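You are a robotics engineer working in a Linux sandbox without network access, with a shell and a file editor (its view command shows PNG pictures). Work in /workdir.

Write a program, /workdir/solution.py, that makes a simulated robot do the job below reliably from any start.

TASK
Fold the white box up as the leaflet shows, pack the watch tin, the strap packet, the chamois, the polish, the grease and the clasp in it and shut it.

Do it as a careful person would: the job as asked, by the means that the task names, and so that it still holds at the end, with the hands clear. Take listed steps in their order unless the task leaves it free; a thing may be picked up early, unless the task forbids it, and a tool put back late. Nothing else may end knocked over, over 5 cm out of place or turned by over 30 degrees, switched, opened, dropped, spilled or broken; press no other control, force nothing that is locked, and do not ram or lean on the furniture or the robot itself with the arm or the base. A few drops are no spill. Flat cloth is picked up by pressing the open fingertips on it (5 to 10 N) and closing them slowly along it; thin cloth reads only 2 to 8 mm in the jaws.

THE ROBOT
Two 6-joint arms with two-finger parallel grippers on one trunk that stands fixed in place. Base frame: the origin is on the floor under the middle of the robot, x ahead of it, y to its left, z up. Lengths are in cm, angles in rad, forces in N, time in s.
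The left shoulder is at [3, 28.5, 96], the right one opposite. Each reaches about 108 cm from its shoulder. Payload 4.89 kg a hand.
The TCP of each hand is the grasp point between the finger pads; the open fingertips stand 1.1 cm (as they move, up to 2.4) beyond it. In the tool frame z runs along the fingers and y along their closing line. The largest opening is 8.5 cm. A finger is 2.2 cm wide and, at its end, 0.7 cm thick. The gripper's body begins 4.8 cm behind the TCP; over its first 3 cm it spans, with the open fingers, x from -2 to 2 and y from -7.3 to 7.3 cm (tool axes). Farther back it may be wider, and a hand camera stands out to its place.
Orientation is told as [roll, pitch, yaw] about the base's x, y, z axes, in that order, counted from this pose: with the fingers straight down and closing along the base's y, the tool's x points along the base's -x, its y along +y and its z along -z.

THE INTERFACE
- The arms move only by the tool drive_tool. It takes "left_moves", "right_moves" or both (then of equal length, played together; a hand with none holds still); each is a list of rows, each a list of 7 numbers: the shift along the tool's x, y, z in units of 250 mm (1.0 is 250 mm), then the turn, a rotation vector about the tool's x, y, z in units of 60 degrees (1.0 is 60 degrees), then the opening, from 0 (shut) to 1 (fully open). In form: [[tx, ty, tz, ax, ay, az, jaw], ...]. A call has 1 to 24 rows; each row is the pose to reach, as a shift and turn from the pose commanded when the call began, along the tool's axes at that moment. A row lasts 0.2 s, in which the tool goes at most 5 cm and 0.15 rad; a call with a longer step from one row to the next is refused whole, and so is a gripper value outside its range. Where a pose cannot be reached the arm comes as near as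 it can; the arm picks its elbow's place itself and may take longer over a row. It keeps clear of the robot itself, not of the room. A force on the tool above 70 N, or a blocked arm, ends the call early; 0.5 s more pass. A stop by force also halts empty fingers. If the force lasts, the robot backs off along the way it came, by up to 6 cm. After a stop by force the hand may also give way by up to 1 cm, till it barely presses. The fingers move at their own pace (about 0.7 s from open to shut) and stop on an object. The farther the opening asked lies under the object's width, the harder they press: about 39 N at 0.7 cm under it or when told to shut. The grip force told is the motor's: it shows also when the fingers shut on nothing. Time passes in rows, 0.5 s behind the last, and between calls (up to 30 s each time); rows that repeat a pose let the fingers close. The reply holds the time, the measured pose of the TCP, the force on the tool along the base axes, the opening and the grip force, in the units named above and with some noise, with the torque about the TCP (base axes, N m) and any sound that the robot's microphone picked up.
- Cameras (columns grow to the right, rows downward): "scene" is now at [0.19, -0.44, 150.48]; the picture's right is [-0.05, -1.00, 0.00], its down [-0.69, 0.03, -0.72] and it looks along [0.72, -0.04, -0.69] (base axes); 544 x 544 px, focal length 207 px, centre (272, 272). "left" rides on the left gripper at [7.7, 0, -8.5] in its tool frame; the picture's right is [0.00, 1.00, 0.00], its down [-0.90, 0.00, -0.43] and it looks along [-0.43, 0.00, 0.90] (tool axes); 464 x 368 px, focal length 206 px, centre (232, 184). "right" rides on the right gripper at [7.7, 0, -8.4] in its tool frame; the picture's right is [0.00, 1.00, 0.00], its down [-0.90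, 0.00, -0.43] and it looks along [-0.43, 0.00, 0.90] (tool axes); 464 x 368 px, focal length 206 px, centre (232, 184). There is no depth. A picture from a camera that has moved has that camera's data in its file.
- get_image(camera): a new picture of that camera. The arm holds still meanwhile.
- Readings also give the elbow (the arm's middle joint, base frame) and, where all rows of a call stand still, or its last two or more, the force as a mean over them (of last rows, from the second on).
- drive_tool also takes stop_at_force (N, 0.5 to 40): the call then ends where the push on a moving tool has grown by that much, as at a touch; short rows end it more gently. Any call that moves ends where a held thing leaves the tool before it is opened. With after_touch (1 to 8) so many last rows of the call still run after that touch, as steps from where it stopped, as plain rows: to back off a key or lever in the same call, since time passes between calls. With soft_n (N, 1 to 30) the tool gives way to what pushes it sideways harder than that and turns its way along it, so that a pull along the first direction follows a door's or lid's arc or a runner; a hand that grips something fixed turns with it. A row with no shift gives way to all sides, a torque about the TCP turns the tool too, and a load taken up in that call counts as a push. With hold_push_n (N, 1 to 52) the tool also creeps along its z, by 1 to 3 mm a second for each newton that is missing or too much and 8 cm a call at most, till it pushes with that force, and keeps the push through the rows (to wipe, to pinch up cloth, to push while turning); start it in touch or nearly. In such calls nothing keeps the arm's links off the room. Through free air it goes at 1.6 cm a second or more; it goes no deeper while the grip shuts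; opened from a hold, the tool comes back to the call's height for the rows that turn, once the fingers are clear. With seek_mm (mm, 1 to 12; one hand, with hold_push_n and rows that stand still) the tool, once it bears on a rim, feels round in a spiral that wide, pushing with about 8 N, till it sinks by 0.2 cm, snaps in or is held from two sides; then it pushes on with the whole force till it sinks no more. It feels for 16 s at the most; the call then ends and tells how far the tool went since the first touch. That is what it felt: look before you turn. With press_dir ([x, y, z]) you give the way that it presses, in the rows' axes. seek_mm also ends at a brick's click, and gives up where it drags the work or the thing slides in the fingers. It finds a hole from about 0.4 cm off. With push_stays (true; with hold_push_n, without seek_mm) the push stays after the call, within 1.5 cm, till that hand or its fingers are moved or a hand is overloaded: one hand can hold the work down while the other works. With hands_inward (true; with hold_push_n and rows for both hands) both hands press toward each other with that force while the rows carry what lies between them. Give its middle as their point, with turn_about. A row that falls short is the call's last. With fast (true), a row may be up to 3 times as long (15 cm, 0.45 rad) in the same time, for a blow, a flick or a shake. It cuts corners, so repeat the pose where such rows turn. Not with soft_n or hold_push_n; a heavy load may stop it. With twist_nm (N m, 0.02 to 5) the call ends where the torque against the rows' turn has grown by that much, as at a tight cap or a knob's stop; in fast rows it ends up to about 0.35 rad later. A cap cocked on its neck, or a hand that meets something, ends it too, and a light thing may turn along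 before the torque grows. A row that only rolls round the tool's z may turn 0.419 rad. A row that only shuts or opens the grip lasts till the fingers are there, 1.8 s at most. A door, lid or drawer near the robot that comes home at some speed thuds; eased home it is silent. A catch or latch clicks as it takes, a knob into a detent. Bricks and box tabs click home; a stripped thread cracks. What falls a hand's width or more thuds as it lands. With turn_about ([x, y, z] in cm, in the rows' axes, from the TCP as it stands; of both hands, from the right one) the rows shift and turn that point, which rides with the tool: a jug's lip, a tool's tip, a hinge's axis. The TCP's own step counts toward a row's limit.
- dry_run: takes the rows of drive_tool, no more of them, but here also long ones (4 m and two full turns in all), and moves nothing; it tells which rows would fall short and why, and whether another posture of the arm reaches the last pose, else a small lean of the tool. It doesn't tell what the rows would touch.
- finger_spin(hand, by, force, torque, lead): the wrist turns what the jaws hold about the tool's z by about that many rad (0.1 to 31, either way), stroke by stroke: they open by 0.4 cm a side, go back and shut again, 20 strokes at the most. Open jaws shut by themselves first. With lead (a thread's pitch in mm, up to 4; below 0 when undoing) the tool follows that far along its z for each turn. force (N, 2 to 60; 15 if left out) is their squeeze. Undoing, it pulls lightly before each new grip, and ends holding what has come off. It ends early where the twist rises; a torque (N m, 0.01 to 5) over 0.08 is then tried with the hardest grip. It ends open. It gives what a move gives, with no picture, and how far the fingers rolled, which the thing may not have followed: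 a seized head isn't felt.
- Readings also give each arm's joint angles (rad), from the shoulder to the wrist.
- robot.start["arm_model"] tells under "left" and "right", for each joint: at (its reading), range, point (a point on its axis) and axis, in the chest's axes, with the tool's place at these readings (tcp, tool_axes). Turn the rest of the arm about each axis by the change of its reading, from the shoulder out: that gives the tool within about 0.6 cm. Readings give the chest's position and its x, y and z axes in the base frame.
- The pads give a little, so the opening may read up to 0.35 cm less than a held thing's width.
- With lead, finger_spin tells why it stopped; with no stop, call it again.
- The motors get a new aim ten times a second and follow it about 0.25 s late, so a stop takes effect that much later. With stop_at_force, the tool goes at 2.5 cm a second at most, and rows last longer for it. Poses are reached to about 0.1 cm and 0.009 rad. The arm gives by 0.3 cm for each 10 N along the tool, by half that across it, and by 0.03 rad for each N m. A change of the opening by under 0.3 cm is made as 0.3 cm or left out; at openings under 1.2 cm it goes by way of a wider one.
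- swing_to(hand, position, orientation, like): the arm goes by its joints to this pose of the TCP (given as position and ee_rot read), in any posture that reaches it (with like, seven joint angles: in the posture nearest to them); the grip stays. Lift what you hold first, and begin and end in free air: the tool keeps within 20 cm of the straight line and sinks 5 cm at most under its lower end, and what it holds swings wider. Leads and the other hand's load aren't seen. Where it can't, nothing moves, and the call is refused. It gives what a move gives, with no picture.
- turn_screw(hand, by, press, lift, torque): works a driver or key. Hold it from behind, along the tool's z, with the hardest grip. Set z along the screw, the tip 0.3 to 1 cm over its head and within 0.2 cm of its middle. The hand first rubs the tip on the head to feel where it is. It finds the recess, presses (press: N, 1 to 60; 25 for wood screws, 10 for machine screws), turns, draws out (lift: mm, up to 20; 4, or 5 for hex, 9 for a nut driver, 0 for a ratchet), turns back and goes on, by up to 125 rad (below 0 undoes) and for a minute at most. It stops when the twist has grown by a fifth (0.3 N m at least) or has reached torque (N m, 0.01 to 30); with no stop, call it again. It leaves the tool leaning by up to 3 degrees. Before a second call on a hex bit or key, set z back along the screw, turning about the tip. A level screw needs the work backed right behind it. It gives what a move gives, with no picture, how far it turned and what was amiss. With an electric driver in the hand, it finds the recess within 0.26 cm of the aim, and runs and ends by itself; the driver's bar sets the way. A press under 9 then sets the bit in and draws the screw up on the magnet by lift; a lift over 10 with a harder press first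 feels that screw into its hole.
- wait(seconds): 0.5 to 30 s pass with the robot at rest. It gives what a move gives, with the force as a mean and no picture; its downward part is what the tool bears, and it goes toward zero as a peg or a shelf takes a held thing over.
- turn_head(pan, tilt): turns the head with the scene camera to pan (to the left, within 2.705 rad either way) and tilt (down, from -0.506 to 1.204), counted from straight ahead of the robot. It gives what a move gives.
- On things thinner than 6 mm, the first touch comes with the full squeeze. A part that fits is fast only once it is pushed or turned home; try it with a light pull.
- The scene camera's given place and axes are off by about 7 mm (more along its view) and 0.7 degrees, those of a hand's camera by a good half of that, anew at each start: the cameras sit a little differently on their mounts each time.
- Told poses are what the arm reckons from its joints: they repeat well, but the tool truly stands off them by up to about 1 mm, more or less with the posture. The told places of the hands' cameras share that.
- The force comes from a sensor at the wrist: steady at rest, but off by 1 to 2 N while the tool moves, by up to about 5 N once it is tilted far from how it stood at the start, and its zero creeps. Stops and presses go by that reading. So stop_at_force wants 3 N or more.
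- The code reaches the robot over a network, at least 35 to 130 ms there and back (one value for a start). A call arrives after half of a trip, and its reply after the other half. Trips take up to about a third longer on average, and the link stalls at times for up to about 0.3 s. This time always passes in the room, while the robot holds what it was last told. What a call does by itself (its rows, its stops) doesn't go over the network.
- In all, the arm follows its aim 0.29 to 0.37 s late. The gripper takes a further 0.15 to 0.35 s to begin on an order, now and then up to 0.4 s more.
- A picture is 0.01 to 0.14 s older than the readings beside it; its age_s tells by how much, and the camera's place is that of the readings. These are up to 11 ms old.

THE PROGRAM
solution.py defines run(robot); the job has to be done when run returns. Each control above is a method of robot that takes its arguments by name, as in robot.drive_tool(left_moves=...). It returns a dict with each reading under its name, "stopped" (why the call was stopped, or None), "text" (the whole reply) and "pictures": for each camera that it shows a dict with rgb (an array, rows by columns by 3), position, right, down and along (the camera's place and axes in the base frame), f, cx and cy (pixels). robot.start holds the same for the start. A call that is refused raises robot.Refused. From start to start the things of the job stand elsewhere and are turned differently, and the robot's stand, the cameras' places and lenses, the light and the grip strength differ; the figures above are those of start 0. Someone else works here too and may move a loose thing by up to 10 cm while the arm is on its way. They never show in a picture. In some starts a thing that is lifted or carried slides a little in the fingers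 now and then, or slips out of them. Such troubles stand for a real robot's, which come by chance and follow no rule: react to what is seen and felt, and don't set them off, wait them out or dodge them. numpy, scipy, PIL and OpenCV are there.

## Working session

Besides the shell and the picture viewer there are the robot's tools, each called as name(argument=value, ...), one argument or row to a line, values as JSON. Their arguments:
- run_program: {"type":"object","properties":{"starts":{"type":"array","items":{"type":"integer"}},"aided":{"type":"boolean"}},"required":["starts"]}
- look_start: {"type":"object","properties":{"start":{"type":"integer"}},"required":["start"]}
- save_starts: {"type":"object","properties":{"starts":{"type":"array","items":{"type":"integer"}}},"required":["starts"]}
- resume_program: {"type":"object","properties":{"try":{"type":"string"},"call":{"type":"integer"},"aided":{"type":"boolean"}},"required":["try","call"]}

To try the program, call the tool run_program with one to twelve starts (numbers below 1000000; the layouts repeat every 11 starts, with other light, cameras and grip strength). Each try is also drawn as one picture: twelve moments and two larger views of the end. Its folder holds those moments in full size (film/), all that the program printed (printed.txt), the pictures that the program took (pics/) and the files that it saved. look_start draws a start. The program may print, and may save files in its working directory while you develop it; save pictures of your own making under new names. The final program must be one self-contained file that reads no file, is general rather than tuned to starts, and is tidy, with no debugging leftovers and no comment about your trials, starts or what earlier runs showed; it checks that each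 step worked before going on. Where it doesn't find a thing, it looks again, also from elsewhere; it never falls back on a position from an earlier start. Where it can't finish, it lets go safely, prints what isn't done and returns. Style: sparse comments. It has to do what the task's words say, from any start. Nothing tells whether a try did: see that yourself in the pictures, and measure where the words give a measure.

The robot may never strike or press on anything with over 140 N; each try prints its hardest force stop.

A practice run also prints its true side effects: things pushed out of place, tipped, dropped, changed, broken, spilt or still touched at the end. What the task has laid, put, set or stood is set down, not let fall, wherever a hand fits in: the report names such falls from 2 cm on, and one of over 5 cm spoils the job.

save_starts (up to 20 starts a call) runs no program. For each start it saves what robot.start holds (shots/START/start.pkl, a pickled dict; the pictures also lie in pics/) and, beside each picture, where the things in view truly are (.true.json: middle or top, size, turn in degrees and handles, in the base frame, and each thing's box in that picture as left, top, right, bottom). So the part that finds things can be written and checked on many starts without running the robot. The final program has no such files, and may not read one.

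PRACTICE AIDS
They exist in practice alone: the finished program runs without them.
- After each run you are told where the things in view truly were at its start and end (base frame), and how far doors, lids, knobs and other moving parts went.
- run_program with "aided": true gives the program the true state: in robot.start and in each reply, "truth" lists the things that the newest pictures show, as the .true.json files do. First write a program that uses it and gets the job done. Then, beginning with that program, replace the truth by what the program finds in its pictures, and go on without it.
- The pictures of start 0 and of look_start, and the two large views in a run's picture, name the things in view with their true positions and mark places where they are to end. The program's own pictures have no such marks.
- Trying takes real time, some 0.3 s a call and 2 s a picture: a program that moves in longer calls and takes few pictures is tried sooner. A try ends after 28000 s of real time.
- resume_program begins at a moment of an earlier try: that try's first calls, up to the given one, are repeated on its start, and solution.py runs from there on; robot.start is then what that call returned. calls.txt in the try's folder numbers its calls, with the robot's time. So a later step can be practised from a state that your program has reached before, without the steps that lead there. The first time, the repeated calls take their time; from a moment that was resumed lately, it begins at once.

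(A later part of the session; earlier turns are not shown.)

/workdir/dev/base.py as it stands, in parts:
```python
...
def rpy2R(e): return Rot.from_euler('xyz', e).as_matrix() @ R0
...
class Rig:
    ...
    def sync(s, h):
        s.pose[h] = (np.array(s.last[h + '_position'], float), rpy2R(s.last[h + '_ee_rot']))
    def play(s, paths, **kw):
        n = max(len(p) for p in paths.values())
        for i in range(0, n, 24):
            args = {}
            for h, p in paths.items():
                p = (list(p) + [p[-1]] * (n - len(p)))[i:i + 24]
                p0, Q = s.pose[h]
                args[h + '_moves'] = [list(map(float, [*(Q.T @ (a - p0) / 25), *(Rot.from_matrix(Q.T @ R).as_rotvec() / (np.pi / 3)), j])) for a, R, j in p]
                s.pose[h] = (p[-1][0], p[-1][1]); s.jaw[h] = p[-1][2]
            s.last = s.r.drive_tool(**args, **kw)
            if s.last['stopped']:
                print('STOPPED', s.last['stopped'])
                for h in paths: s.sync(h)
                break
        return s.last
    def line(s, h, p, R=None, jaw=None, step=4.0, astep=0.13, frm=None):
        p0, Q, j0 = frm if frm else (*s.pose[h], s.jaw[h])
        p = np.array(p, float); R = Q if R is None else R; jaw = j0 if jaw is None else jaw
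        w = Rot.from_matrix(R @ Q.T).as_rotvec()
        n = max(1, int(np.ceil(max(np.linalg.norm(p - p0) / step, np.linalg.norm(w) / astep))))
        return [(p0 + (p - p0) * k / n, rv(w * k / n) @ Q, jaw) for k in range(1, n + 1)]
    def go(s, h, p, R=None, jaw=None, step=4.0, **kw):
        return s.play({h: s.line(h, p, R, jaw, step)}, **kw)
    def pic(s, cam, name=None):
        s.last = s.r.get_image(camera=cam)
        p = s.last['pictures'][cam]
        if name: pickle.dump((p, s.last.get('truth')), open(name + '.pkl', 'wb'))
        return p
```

run_program(
  starts=[0],
  aided=true,
)

```text
start 0: the program ran to its end; ended at 26 s after 25 calls; force stops 0; side effects: none; picture: runs/002_start0/film.png
truly, at the start (base frame, cm): white box middle [75.9, -7.0, 74.1], turned -23.0 degrees; watch tin middle [98.1, -51.0, 75.1], turned 47.0 degrees; white box inside top [76.0, -6.9, 74.3], turned -23.0 degrees; strap packet middle [82.6, -52.8, 74.9], turned 75.0 degrees; chamois middle [81.9, 33.1, 74.8], turned 13.0 degrees; polish middle [77.0, -35.9, 74.9], turned -19.0 degrees; grease middle [93.8, 29.4, 74.9], turned 21.0 degrees; clasp middle [66.9, 22.6, 74.8], turned -130.0 degrees; white box left back ear middle [68.6, 8.0, 74.1], turned to 0.0 degrees (shut 90.0, open 0.0); white box left lid wing middle [73.7, 17.7, 74.1], turned to 0.0 degrees (shut 90.0, open 0.0); white box lid middle [84.3, 12.9, 74.1], turned to 0.0 degrees (shut 90.0, open 0.0); white box back wall middle [80.2, 3.2, 74.1], turned to -0.0 degrees (shut 90.0, open 0.0); white box left side middle [64.3, -2.2, 74.1], turned to 0.0 degrees (shut 90.0, open 0.0); white box lid flap middle [88.2, 22.3, 74.1], turned to 0.0 degrees (shut 90.0, open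 0.0); white box right lid wing middle [95.1, 8.8, 74.1], turned to 0.0 degrees (shut 90.0, open 0.0); white box right back ear middle [91.8, -1.7, 74.1], turned to 0.0 degrees (shut 90.0, open 0.0)
truly, at the end (base frame, cm): white box middle [75.9, -7.0, 74.1], turned -23.0 degrees; watch tin middle [98.1, -51.0, 75.1], turned 47.0 degrees; white box inside top [76.0, -6.9, 74.3], turned -23.0 degrees; strap packet middle [82.6, -52.8, 74.9], turned 75.0 degrees; chamois middle [81.9, 33.1, 74.8], turned 13.0 degrees; polish middle [77.0, -35.9, 74.9], turned -19.0 degrees; grease middle [93.8, 29.4, 74.9], turned 21.0 degrees; clasp middle [66.9, 22.6, 74.8], turned -130.0 degrees; white box inner wall middle [69.6, -22.3, 74.1], turned to -0.0 degrees (shut 90.0, open 0.0); white box left lid wing middle [73.7, 17.7, 74.1], turned to 0.0 degrees (shut 90.0, open 0.0); white box wall top middle [70.6, -19.8, 74.1], turned to -0.0 degrees (shut 90.0, open 0.0); white box right front ear middle [83.2, -22.2, 74.1], turned to -0.0 degrees (shut 90.0, open 0.0); white box lid flap middle [88.2, 22.3, 74.1], turned to 0.0 degrees (shut 90.0, open 0.0); white box left back ear middle [68.6, 8.0, 74.1], turned to 0.0 degrees (shut 90.0, open 0.0); white box front wall middle [71.7, -17.2, 74.1], turned to -0.0 degrees (shut 90.0, open 0.0); white box lid middle [84.3, 12.9, 74.1], turned to 0.0 degrees (shut 90.0, open 0.0)
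truly, parts that move: white box left back ear turns from 90 (shut) to 0 (open) degrees: 0 at the start, 0 to 0 on the way, 0 at the end; white box left lid wing turns from 90 (shut) to 0 (open) degrees: 0 at the start, 0 to 0 on the way, 0 at the end; white box lid turns from 90 (shut) to 0 (open) degrees: 0 at the start, 0 to 0 on the way, 0 at the end; white box back wall turns from 90 (shut) to 0 (open) degrees: -0 at the start, -0 to -0 on the way, -0 at the end; white box left side turns from 90 (shut) to 0 (open) degrees: 0 at the start, 0 to 0 on the way, 0 at the end; white box lid flap turns from 90 (shut) to 0 (open) degrees: 0 at the start, 0 to 0 on the way, 0 at the end; white box right lid wing turns from 90 (shut) to 0 (open) degrees: 0 at the start, 0 to 0 on the way, 0 at the end; white box right back ear turns from 90 (shut) to 0 (open) degrees: 0 at the start, 0 to 0 on the way, 0 at the end
, 74.1], 'moves': 'turns', 'axis': [0.39, 0.92, 0.0], 'pivot': [66.6, -3.1, 74.1], 'now': 0.0, 'shut_open': [90.0, 0.0]}, {'name': 'white box lid flap', 'centre': [88.2, 22.3, 74.1], 'handles': [[88.6, 23.4, 74.1]], 'moves': 'turns', 'axis': [0.92, -0.39, 0.0], 'pivot': [87.4, 20.4, 74.1], 'now': 0.0, 'shut_open': [90.0, 0.0]}, {'name': 'white box right lid wing', 'centre': [95.1, 8.8, 74.1], 'handles': [[96.7, 9.3, 74.1]], 'moves': 'turns', 'axis': [-0.39, -0.92, 0.0], 'pivot': [93.2, 9.2, 74.1], 'now': 0.0, 'shut_open': [90.0, 0.0]}, {'name': 'white box right back ear', 'centre': [91.8, -1.7, 74.1], 'handles': [[92.2, 0.4, 74.1]], 'moves': 'turns', 'axis': [0.92, -0.39, 0.0], 'pivot': [90.8, -4.2, 74.1], 'now': 0.0, 'shut_open': [90.0, 0.0]}]
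t: 1.9
left_position: [64.95, 35.0, 104.96]
left_ee_rot: [-0.002, 0.0, 0.0]
left_contact_force: [0.1, 0.2, -0.4]
left_torque: [-0.01, -0.01, 0.01]
left_finger_gap: 8.5
left_grasp_force: 0.0
left_joint angles: [-0.11, 0.225, 0.0, 1.557, 1.782, 1.569, -0.112]
left_elbow: [15.5, 42.39, 137.41]
right_position: [50.39, -34.13, 105.25]
right_ee_rot: [0.0, 0.0, 0.0]
right_contact_force: [0.0, -0.3, 0.1]
right_torque: [0.03, 0.01, 0.0]
right_finger_gap: 8.5
right_grasp_force: 0.1
right_joint angles: [-0.126, -0.122, 0.0, 1.918, 1.796, 1.571, -0.126]
right_elbow: [0.9, -40.6, 138.2]
left joints allow a turn about the tool's z of: [2.793, -3.142]
chest position: [0.01, 0.01, 95.98]
chest axes: [[1.0, 0.0001, 0.0], [-0.0001, 1.0, 0.0], [0.0, 0.0, 1.0]]
head pan, tilt: [-0.051, 0.768]
dict_keys(['stopped', 'text', 't', 'left_position', 'left_ee_rot', 'left_contact_force', 'left_torque', 'left_finger_gap', 'left_grasp_force', 'left_joint angles', 'left_elbow', 'right_position', 'right_ee_rot', 'right_contact_force', 'right_torque', 'right_finger_gap', 'right_grasp_force', 'right_joint angles', 'right_elbow', "left joints allow a turn about the tool's z of", 'chest position', 'chest axes', 'head pan, tilt', 'truth', 'pictures'])
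[80.02, -11.02, 99.97] [0.0, -0.597, -0.001]
[92.06, -1.12, 98.05] [0.002, -0.599, -0.001]
[92.01, -10.91, 98.03] [0.002, -0.599, -0.001]
[92.03, -20.93, 98.02] [0.004, -0.599, -0.002]
[92.0, -21.02, 88.02] [0.002, -0.599, -0.002]
[92.01, -11.04, 88.01] [0.0, -0.597, -0.003]
[91.95, -1.02, 87.97] [-0.002, -0.597, -0.001]
[88.2, -0.61, 95.52] [0.002, -0.119, -0.002]
[91.48, -16.61, 78.71] [0.004, -0.117, -0.002]
[94.58, -7.87, 80.61] [0.002, -0.117, 0.0]
[94.51, -7.51, 80.78] [0.004, -0.122, -0.002]
taken
```

```bash
cd /workdir; ls runs/002_start0 runs/002_start0/*/; cat runs/002_start0/calls.txt | cut -c1-250; tail -30 runs/002_start0/printed.txt | cut -c1-300
```

```text
runs/002_start0:
calls.txt
film
film.png
pics
printed.txt
s.pkl
solution.py
v0.pkl
v1.pkl
v10.pkl
v2.pkl
v3.pkl
v4.pkl
v5.pkl
v6.pkl
v7.pkl
v8.pkl
v9.pkl

runs/002_start0/film/:
00_0s.png
01_7s.png
02_7s.png
03_13s.png
04_13s.png
05_19s.png
06_19s.png
07_26s.png
08_26s.png
09_26s.png
10_26s.png
11_26s.png

runs/002_start0/pics/:
000_left.json
000_left.png
000_right.json
000_right.png
000_scene.json
000_scene.png
003_right.json
003_right.png
006_right.json
006_right.png
008_right.json
008_right.png
010_right.json
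010_right.png
013_right.json
013_right.png
015_right.json
015_right.png
017_right.json
017_right.png
019_right.json
019_right.png
022_right.json
022_right.png
024_right.json
024_right.png
026_right.json
026_right.png
029_scene.json
029_scene.png
1 1.9 s drive_tool
2 4.7 s drive_tool
3 4.8 s get_image
4 7.1 s drive_tool
5 7.2 s get_image
6 9.3 s drive_tool
7 9.4 s get_image
8 10.7 s drive_tool
9 10.7 s get_image
10 12.9 s drive_tool
11 12.9 s get_image
12 14.2 s drive_tool
13 14.3 s get_image
14 15.5 s drive_tool
15 15.6 s get_image
16 17.1 s drive_tool
17 17.1 s get_image
18 19.1 s drive_tool
19 19.1 s get_image
20 20.5 s drive_tool
21 20.5 s get_image
22 21.4 s drive_tool
23 21.6 s get_image
24 25.5 s drive_tool
25 25.6 s get_image
left_torque: [-0.01, -0.01, 0.01]
left_finger_gap: 8.5
left_grasp_force: 0.0
left_joint angles: [-0.11, 0.225, 0.0, 1.557, 1.782, 1.569, -0.112]
left_elbow: [15.5, 42.39, 137.41]
right_position: [50.39, -34.13, 105.25]
right_ee_rot: [0.0, 0.0, 0.0]
right_contact_force: [0.0, -0.3, 0.1]
right_torque: [0.03, 0.01, 0.0]
right_finger_gap: 8.5
right_grasp_force: 0.1
right_joint angles: [-0.126, -0.122, 0.0, 1.918, 1.796, 1.571, -0.126]
right_elbow: [0.9, -40.6, 138.2]
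left joints allow a turn about the tool's z of: [2.793, -3.142]
chest position: [0.01, 0.01, 95.98]
chest axes: [[1.0, 0.0001, 0.0], [-0.0001, 1.0, 0.0], [0.0, 0.0, 1.0]]
head pan, tilt: [-0.051, 0.768]
dict_keys(['stopped', 'text', 't', 'left_position', 'left_ee_rot', 'left_contact_force', 'left_torque', 'left_finger_gap', 'left_grasp_force', 'left_joint angles', 'left_elbow', 'right_position', 'right_ee_rot', 'right_contact_force', 'right_torque', 'right_finger_gap', 'right_grasp_force', 'right_j
[80.02, -11.02, 99.97] [0.0, -0.597, -0.001]
[92.06, -1.12, 98.05] [0.002, -0.599, -0.001]
[92.01, -10.91, 98.03] [0.002, -0.599, -0.001]
[92.03, -20.93, 98.02] [0.004, -0.599, -0.002]
[92.0, -21.02, 88.02] [0.002, -0.599, -0.002]
[92.01, -11.04, 88.01] [0.0, -0.597, -0.003]
[91.95, -1.02, 87.97] [-0.002, -0.597, -0.001]
[88.2, -0.61, 95.52] [0.002, -0.119, -0.002]
[91.48, -16.61, 78.71] [0.004, -0.117, -0.002]
[94.58, -7.87, 80.61] [0.002, -0.117, 0.0]
[94.51, -7.51, 80.78] [0.004, -0.122, -0.002]
taken
```

View /workdir/runs/002_start0/film.png

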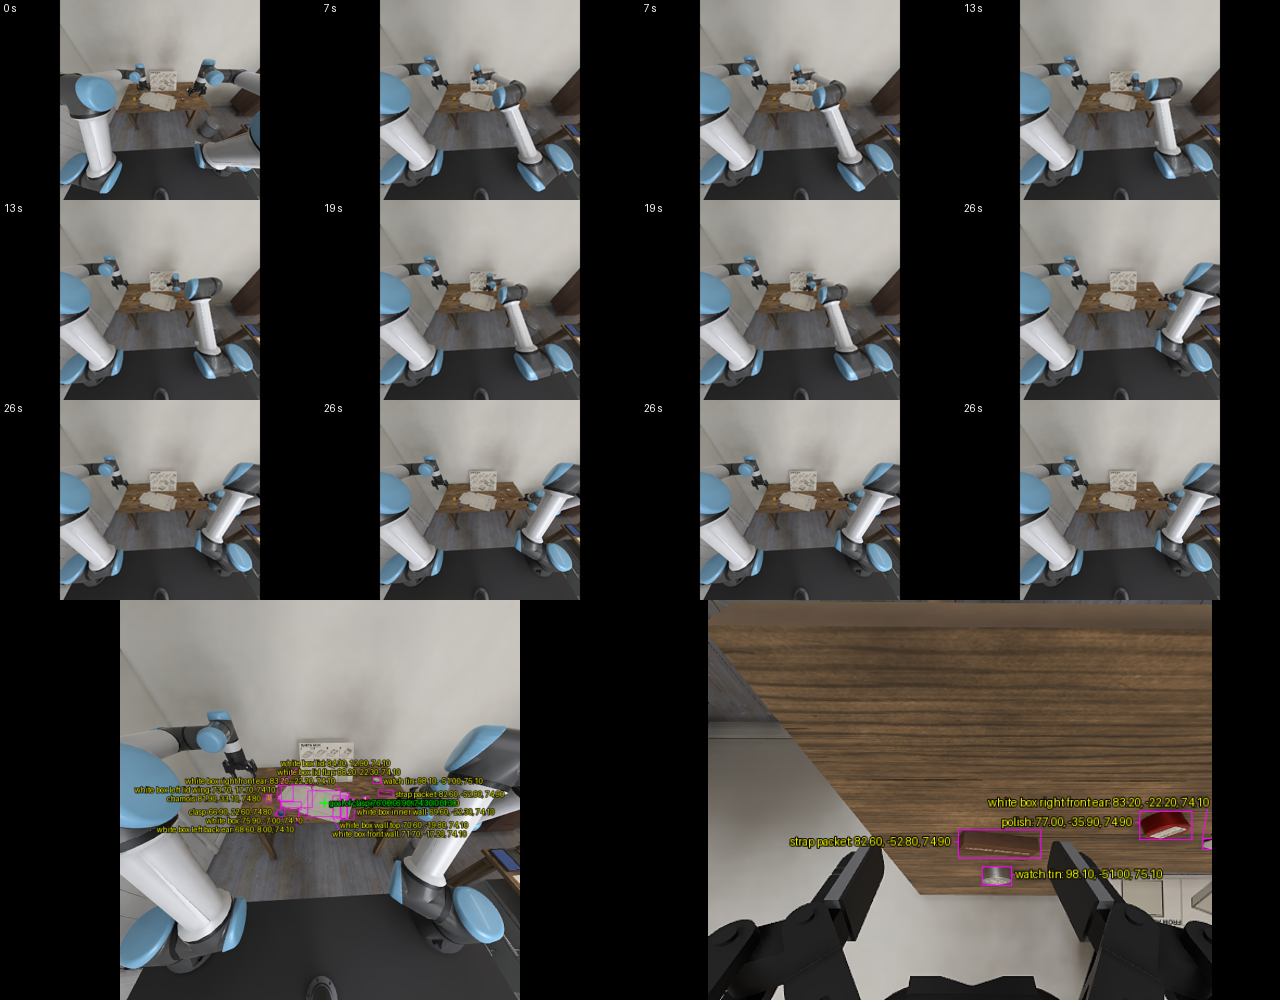

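```bash
cd /workdir; cat > tmp/show.py <<'E'
import sys, pickle, numpy as np, cv2
def load(f):
    d=pickle.load(open(f,'rb')); return d[0] if isinstance(d,tuple) else d
if __name__=='__main__':
    out=sys.argv[1]; sc=float(sys.argv[2]); cols=int(sys.argv[3]); rot=int(sys.argv[4])
    ims=[]
    for f in sys.argv[5:]:
        im=load(f)['rgb'] if f.endswith('pkl') else cv2.imread(f)[:,:,::-1]
        if rot: im=im[::-1,::-1]
        im=cv2.resize(np.ascontiguousarray(im),None,fx=sc,fy=sc,interpolation=cv2.INTER_CUBIC)
        cv2.putText(im,f.split('/')[-1],(5,18),0,0.55,(255,0,0),2)
        ims.append(im)
    H=max(i.shape[0] for i in ims); W=max(i.shape[1] for i in ims)
    ims=[np.pad(i,((0,H-i.shape[0]),(0,W-i.shape[1]),(0,0))) for i in ims]
    while len(ims)%cols: ims.append(np.zeros_like(ims[0]))
    cv2.imwrite(out,np.vstack([np.hstack(ims[i:i+cols]) for i in range(0,len(ims),cols)])[:,:,::-1])
E
python3 tmp/show.py tmp/m.png 1.7 2 1 runs/002_start0/v{0,1,2,3}.pkl; python3 tmp/show.py tmp/m2.png 1.7 2 1 runs/002_start0/v{4,5,6,7}.pkl
```

```text
(no output)
```

View /workdir/tmp/m.png

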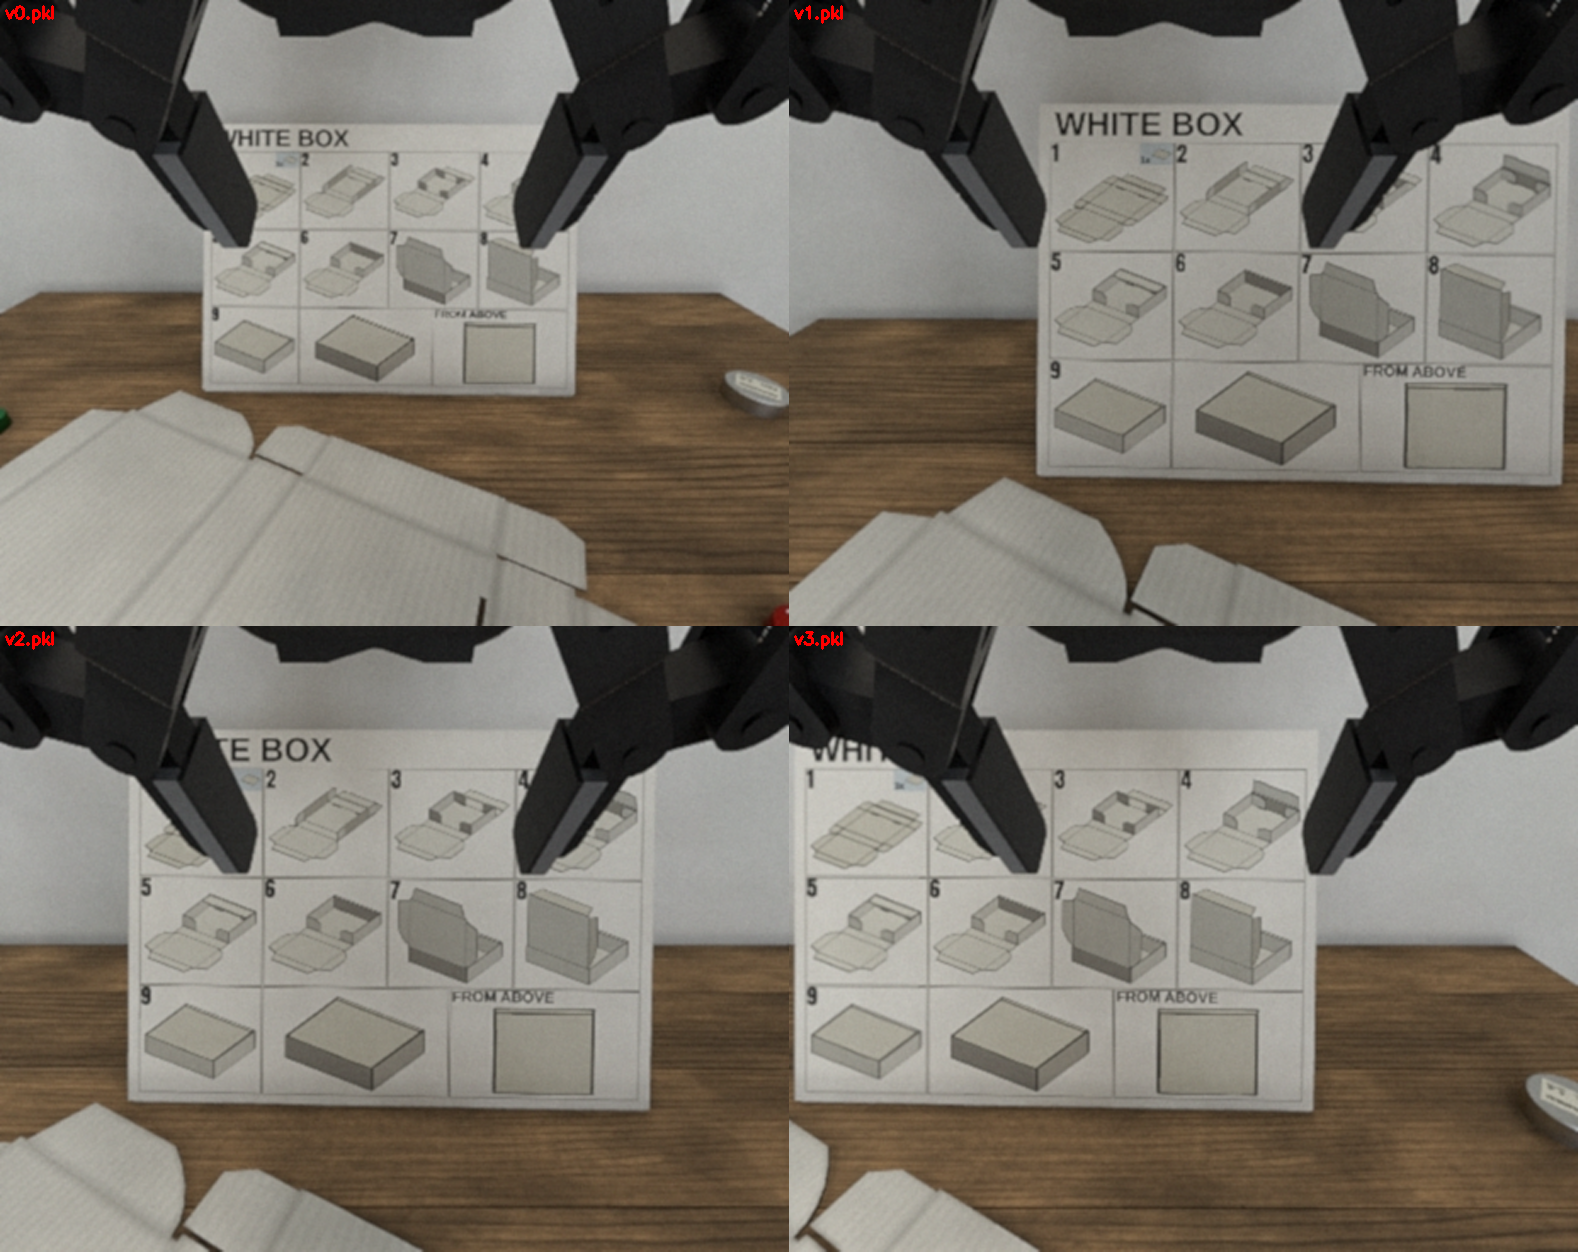

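View /workdir/tmp/m2.png

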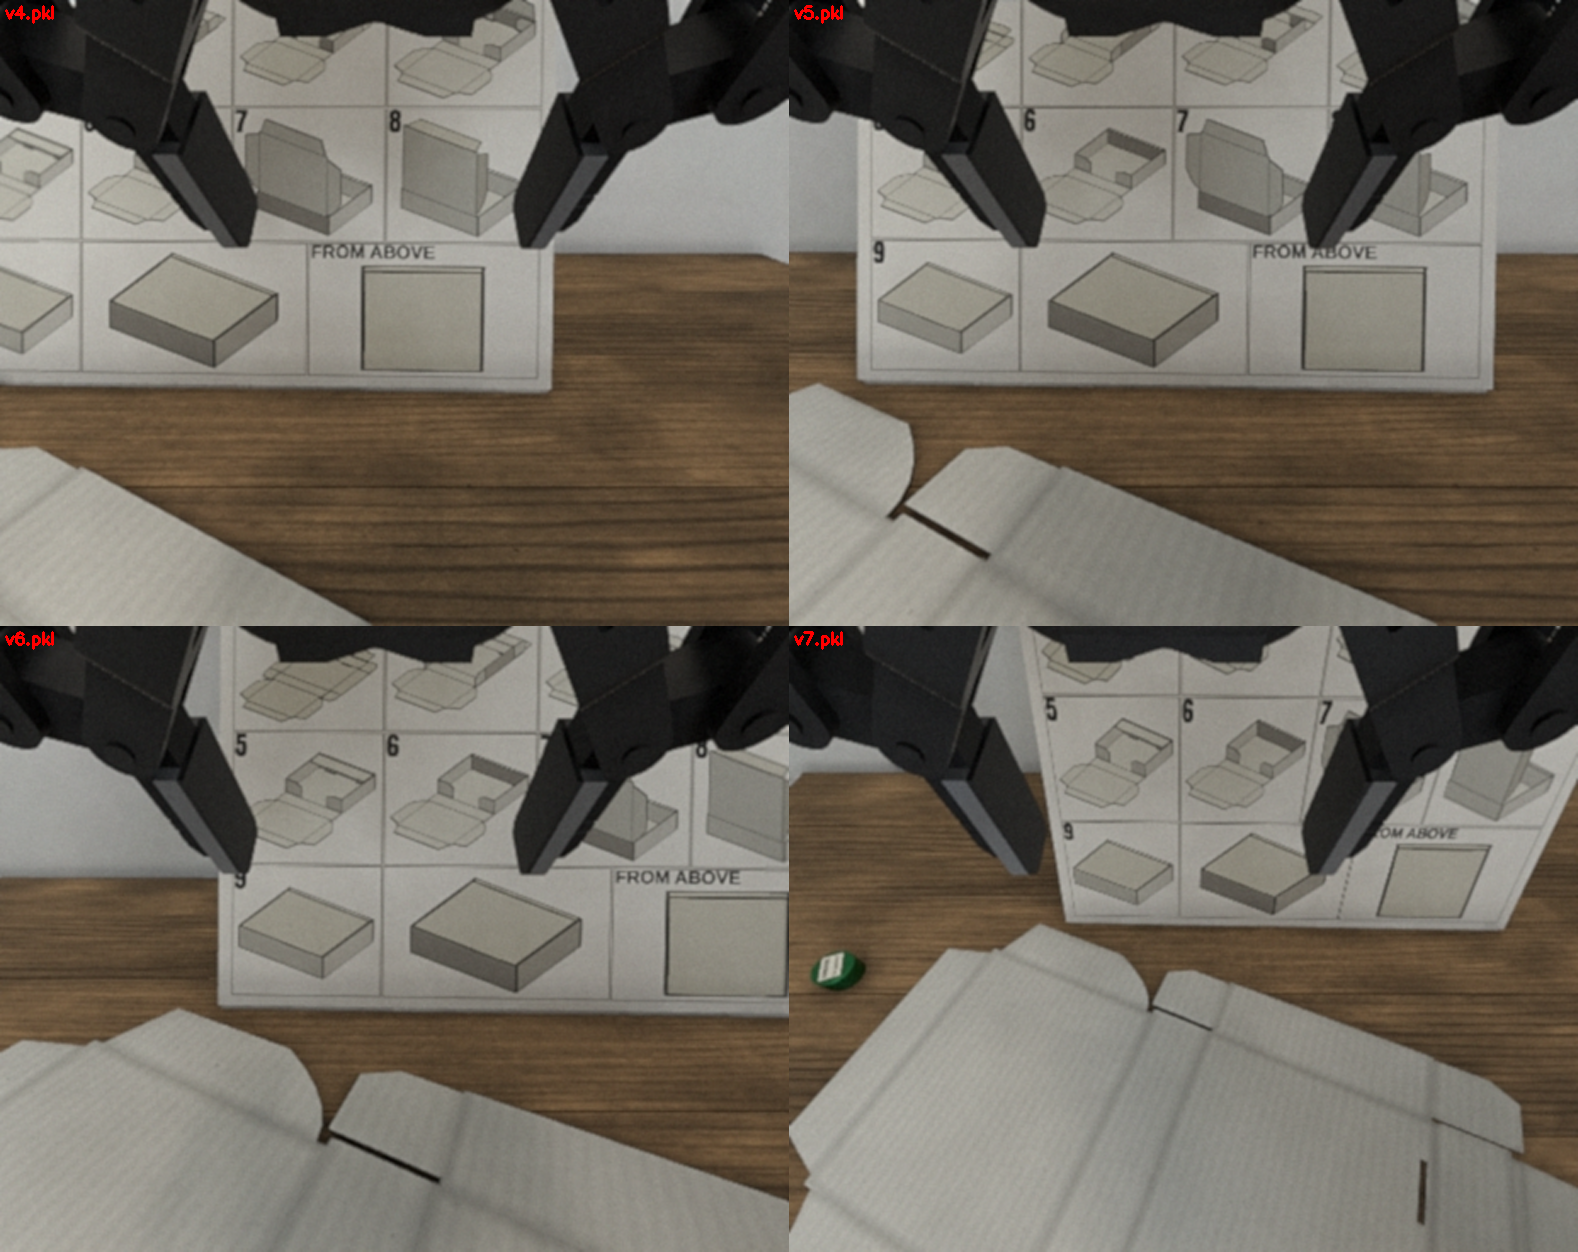

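```bash
cd /workdir; python3 - <<'E'
s=open('dev/base.py').read()
s=s.replace("""                for h in paths: s.sync(h)
                break
""","""                for h in paths: s.sync(h)
                break
            bad = [h for h in paths if np.linalg.norm(s.pose[h][0] - s.last[h + '_position']) > 1.5 or Rot.from_matrix(s.pose[h][1].T @ rpy2R(s.last[h + '_ee_rot'])).magnitude() > 0.08]
            if bad:
                print('SHORT', bad, s.last['text'])
                for h in bad: s.sync(h)
                break
""")
open('dev/base.py','w').write(s)
E
cat > dev/t1.py <<'E'
def run(robot):
    g = Rig(robot)
    r = g.go('left', [65, 45, 105], rpy2R([0,0,0]))
    k=0
    for p,e in [([90,-11,100],[0,-0.75,0]),([98,0,104],[0,-0.9,0]),([98,-11,104],[0,-0.9,0]),([98,-22,104],[0,-0.9,0]),([97,-22,97],[0,-0.9,0]),([97,-11,97],[0,-0.9,0]),([97,0,97],[0,-0.9,0]),([80,-10,100],[0,0,0]),
          ([74,-22,88],[0,0.0,0]),([82,-22,88],[0,0,0]),([82,-10,88],[0,0,0]),([70,-10,88],[0,0,0]),([70,2,88],[0,0,0]),([84,2,88],[0,0,0])]:
        r = g.go('right', p, rpy2R(e))
        print(r['right_position'], r['right_ee_rot'])
        g.pic('right', f'v{k}'); k+=1
    g.go('right', [65, -35, 100], rpy2R([0,0,0]))
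    for p,e in [([76,20,90],[0,0,0]),([88,20,90],[0,0,0]),([88,8,90],[0,0,0]),([76,8,90],[0,0,0])]:
        r = g.go('left', p, rpy2R(e))
        print(r['left_position'], r['left_ee_rot'])
        g.pic('left', f'v{k}'); k+=1
    r = g.go('left', [65, 45, 105], rpy2R([0,0,0]))
    g.pic('scene','s')
    print(json.dumps(g.last['truth']))
    r = robot.dry_run(right_moves=[[0,0,0,0,0.5,0,1],[-1,0,0,0,0.5,0,1],[-2,0,0,0,0.5,0,1]])
    print(r)
E
cat dev/base.py dev/t1.py > solution.py
```

```text
(no output)
```

run_program(
  starts=[0],
  aided=true,
)

```text
start 0: the program ran to its end; ended at 39 s after 41 calls; force stops 0; side effects: none; picture: runs/003_start0/film.png
truly, at the start (base frame, cm): white box middle [75.9, -7.0, 74.1], turned -23.0 degrees; watch tin middle [98.1, -51.0, 75.1], turned 47.0 degrees; white box inside top [76.0, -6.9, 74.3], turned -23.0 degrees; strap packet middle [82.6, -52.8, 74.9], turned 75.0 degrees; chamois middle [81.9, 33.1, 74.8], turned 13.0 degrees; polish middle [77.0, -35.9, 74.9], turned -19.0 degrees; grease middle [93.8, 29.4, 74.9], turned 21.0 degrees; clasp middle [66.9, 22.6, 74.8], turned -130.0 degrees; white box left back ear middle [68.6, 8.0, 74.1], turned to 0.0 degrees (shut 90.0, open 0.0); white box left lid wing middle [73.7, 17.7, 74.1], turned to 0.0 degrees (shut 90.0, open 0.0); white box lid middle [84.3, 12.9, 74.1], turned to 0.0 degrees (shut 90.0, open 0.0); white box back wall middle [80.2, 3.2, 74.1], turned to -0.0 degrees (shut 90.0, open 0.0); white box left side middle [64.3, -2.2, 74.1], turned to 0.0 degrees (shut 90.0, open 0.0); white box lid flap middle [88.2, 22.3, 74.1], turned to 0.0 degrees (shut 90.0, open 0.0); white box right lid wing middle [95.1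, 8.8, 74.1], turned to 0.0 degrees (shut 90.0, open 0.0); white box right back ear middle [91.8, -1.7, 74.1], turned to 0.0 degrees (shut 90.0, open 0.0)
truly, at the end (base frame, cm): white box middle [75.9, -7.0, 74.1], turned -23.0 degrees; watch tin middle [98.1, -51.0, 75.1], turned 47.0 degrees; white box inside top [76.0, -6.9, 74.3], turned -23.0 degrees; strap packet middle [82.6, -52.8, 74.9], turned 75.0 degrees; chamois middle [81.9, 33.1, 74.8], turned 13.0 degrees; polish middle [77.0, -35.9, 74.9], turned -19.0 degrees; grease middle [93.8, 29.4, 74.9], turned 21.0 degrees; clasp middle [66.9, 22.6, 74.8], turned -130.0 degrees; white box inner wall middle [69.6, -22.3, 74.1], turned to -0.0 degrees (shut 90.0, open 0.0); white box wall top middle [70.6, -19.8, 74.1], turned to -0.0 degrees (shut 90.0, open 0.0); white box front wall middle [71.7, -17.2, 74.1], turned to -0.0 degrees (shut 90.0, open 0.0); white box right front ear middle [83.2, -22.2, 74.1], turned to -0.0 degrees (shut 90.0, open 0.0); white box left front ear middle [60.0, -12.6, 74.1], turned to -0.0 degrees (shut 90.0, open 0.0); white box right side middle [87.5, -11.9, 74.1], turned to 0.0 degrees (shut 90.0, open 0.0); white box left side middle [64.3, -2.2, 74.1], turned to 0.0 degrees (shut 90.0, open 0.0); white box left lid wing middle [73.7, 17.7, 74.1], turned to 0.0 degrees (shut 90.0, open 0.0)
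truly, parts that move: white box left back ear turns from 90 (shut) to 0 (open) degrees: 0 at the start, 0 to 0 on the way, 0 at the end; white box left lid wing turns from 90 (shut) to 0 (open) degrees: 0 at the start, 0 to 0 on the way, 0 at the end; white box lid turns from 90 (shut) to 0 (open) degrees: 0 at the start, 0 to 0 on the way, 0 at the end; white box back wall turns from 90 (shut) to 0 (open) degrees: -0 at the start, -0 to -0 on the way, -0 at the end; white box left side turns from 90 (shut) to 0 (open) degrees: 0 at the start, 0 to 0 on the way, 0 at the end; white box lid flap turns from 90 (shut) to 0 (open) degrees: 0 at the start, 0 to 0 on the way, 0 at the end; white box right lid wing turns from 90 (shut) to 0 (open) degrees: 0 at the start, 0 to 0 on the way, 0 at the end; white box right back ear turns from 90 (shut) to 0 (open) degrees: 0 at the start, 0 to 0 on the way, 0 at the end
lt': 0, 'foot_top_z': [74.0, 74.3]}, {'name': 'watch tin', 'centre': [98.1, -51.0, 75.1], 'size': [5.4, 5.4, 2.1], 'yaw': 47.0, 'tilt': 0, 'foot_top_z': [74.0, 76.1]}, {'name': 'white box inside', 'top': [76.0, -6.9, 74.3], 'size': [17.6, 13.6], 'yaw': -23.0}, {'name': 'strap packet', 'centre': [82.6, -52.8, 74.9], 'size': [10.0, 2.8, 1.8], 'yaw': 75.0, 'tilt': 0, 'foot_top_z': [74.0, 75.8]}, {'name': 'chamois', 'centre': [81.9, 33.1, 74.8], 'size': [6.2, 3.6, 1.7], 'yaw': 13.0, 'tilt': 0, 'foot_top_z': [74.0, 75.7]}, {'name': 'polish', 'centre': [77.0, -35.9, 74.9], 'size': [3.8, 3.8, 1.7], 'yaw': -19.0, 'tilt': 0, 'foot_top_z': [74.0, 75.7]}, {'name': 'grease', 'centre': [93.8, 29.4, 74.9], 'size': [3.4, 3.4, 1.7], 'yaw': 21.0, 'tilt': 0, 'foot_top_z': [74.0, 75.7]}, {'name': 'clasp', 'centre': [66.9, 22.6, 74.8], 'size': [4.0, 2.6, 1.7], 'yaw': -130.0, 'tilt':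 0, 'foot_top_z': [74.0, 75.7]}, {'name': 'white box inner wall', 'centre': [69.6, -22.3, 74.1], 'handles': [[69.0, -23.7, 74.1]], 'moves': 'turns', 'axis': [-0.92, 0.39, 0.0], 'pivot': [70.5, -20.1, 74.1], 'now': -0.0, 'shut_open': [90.0, 0.0]}, {'name': 'white box wall top', 'centre': [70.6, -19.8, 74.1], 'moves': 'turns', 'axis': [-0.92, 0.39, 0.0], 'pivot': [70.7, -19.4, 74.1], 'now': -0.0, 'shut_open': [90.0, 0.0]}, {'name': 'white box front wall', 'centre': [71.7, -17.2, 74.1], 'moves': 'turns', 'axis': [-0.92, 0.39, 0.0], 'pivot': [72.6, -15.0, 74.1], 'now': -0.0, 'shut_open': [90.0, 0.0]}, {'name': 'white box right front ear', 'centre': [83.2, -22.2, 74.1], 'handles': [[81.9, -24.2, 74.1]], 'moves': 'turns', 'axis': [-0.92, 0.39, 0.0], 'pivot': [84.4, -19.6, 74.1], 'now': -0.0, 'shut_open': [90.0, 0.0]}, {'name': 'white box left front ear', 'centre': [60.0, -12.6, 74.1], 'handles': [[60.0, -15.0, 74.1]], 'moves': 'turns', 'axis': [-0.92, 0.39, 0.0], 'pivot': [61.1, -9.8, 74.1], 'now': -0.0, 'shut_open': [90.0, 0.0]}, {'name': 'white box right side', 'centre': [87.5, -11.9, 74.1], 'moves': 'turns', 'axis': [-0.39, -0.92, 0.0], 'pivot': [85.3, -10.9, 74.1], 'now': 0.0, 'shut_open': [90.0, 0.0]}, {'name': 'white box left side', 'centre': [64.3, -2.2, 74.1], 'moves': 'turns', 'axis': [0.39, 0.92, 0.0], 'pivot': [66.6, -3.1, 74.1], 'now': 0.0, 'shut_open': [90.0, 0.0]}, {'name': 'white box left lid wing', 'centre': [73.7, 17.7, 74.1], 'handles': [[72.9, 19.2, 74.1]], 'moves': 'turns', 'axis': [0.39, 0.92, 0.0], 'pivot': [75.3, 16.7, 74.1], 'now': 0.0, 'shut_open': [90.0, 0.0]}], 'pictures': {}}
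```

```bash
cd /workdir; cut -c1-420 runs/003_start0/printed.txt | head -60; python3 tmp/show.py tmp/m.png 1.7 2 1 runs/003_start0/v{1,3,4,5}.pkl; 
cat > tmp/ortho.py <<'E'
import pickle, numpy as np, cv2, sys
def ortho(p, c, yaw, u0,u1,v0,v1, z, sc):
    # image right = +u (box x), image up = +v (box y)
    us=np.arange(u0,u1,1/sc); vs=np.arange(v1,v0,-1/sc)
    U,V=np.meshgrid(us,vs)
    cs,sn=np.cos(yaw),np.sin(yaw)
    P=np.stack([c[0]+cs*U-sn*V,c[1]+sn*U+cs*V,np.full_like(U,z)],-1)-p['position']
    d=P@p['along']
    mx=(P@p['right']/d*p['f']+p['cx']-0.5).astype(np.float32); my=(P@p['down']/d*p['f']+p['cy']-0.5).astype(np.float32)
    mx[d<1]=-100
    return cv2.remap(p['rgb'],mx,my,cv2.INTER_CUBIC)
if __name__=='__main__':
    ims=[]
    for k in [7,10,16]:
        p=pickle.load(open(f'runs/003_start0/v{k}.pkl','rb'))[0]
        im=ortho(p,[75.9,-7.0],np.radians(-23),-17,17,-21,36,74.3,16)
        ims.append(im)
    cv2.imwrite('tmp/m2.png',np.hstack(ims)[:,:,::-1])
E
python3 tmp/ortho.py
```

```text
[89.96, -11.0, 99.95] [0.002, -0.751, -0.005]
[97.96, -0.01, 104.0] [-0.005, -0.897, 0.003]
[97.97, -11.03, 104.01] [-0.003, -0.902, 0.004]
[97.96, -22.05, 104.02] [-0.003, -0.902, 0.004]
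[96.99, -21.99, 97.01] [-0.003, -0.904, 0.004]
[97.01, -11.02, 97.01] [-0.005, -0.901, 0.004]
[96.98, -0.04, 96.99] [-0.005, -0.901, 0.004]
[79.95, -10.04, 100.02] [0.002, -0.005, 0.002]
[74.01, -22.06, 87.99] [0.004, -0.004, 0.002]
[81.96, -22.04, 88.03] [0.002, 0.0, 0.002]
[81.96, -10.01, 88.01] [-0.002, -0.002, 0.002]
[69.98, -10.04, 87.95] [0.002, -0.007, 0.001]
[69.97, 1.99, 87.98] [-0.002, -0.002, 0.001]
[84.01, 2.0, 88.04] [-0.002, 0.0, 0.0]
[75.99, 20.06, 90.05] [0.0, 0.002, 0.0]
[87.97, 20.05, 90.03] [0.001, 0.005, -0.002]
[87.94, 8.02, 90.04] [0.002, 0.002, -0.002]
[76.03, 7.98, 90.03] [0.002, 0.002, 0.0]
[{"name": "white box", "centre": [75.9, -7.0, 74.1], "size": [20.3, 17.3, 0.3], "yaw": -23.0, "tilt": 0, "foot_top_z": [74.0, 74.3]}, {"name": "watch tin", "centre": [98.1, -51.0, 75.1], "size": [5.4, 5.4, 2.1], "yaw": 47.0, "tilt": 0, "foot_top_z": [74.0, 76.1]}, {"name": "white box inside", "top": [76.0, -6.9, 74.3], "size": [17.6, 13.6], "yaw": -23.0}, {"name": "strap packet", "centre": [82.6, -52.8, 74.9], "size"
{'stopped': None, 'text': 'right hand would fall short: row 2, 3 (row 2: joint 3 at its end (1 is at the shoulder); short by 10.6 cm and 0.0 rad; no clear posture reaches the last pose from here)', 'right hand would fall short': 'row 2, 3 (row 2: joint 3 at its end (1 is at the shoulder); short by 10.6 cm and 0.0 rad; no clear posture reaches the last pose from here)', 'truth': [{'name': 'white box', 'centre': [75.9,
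```

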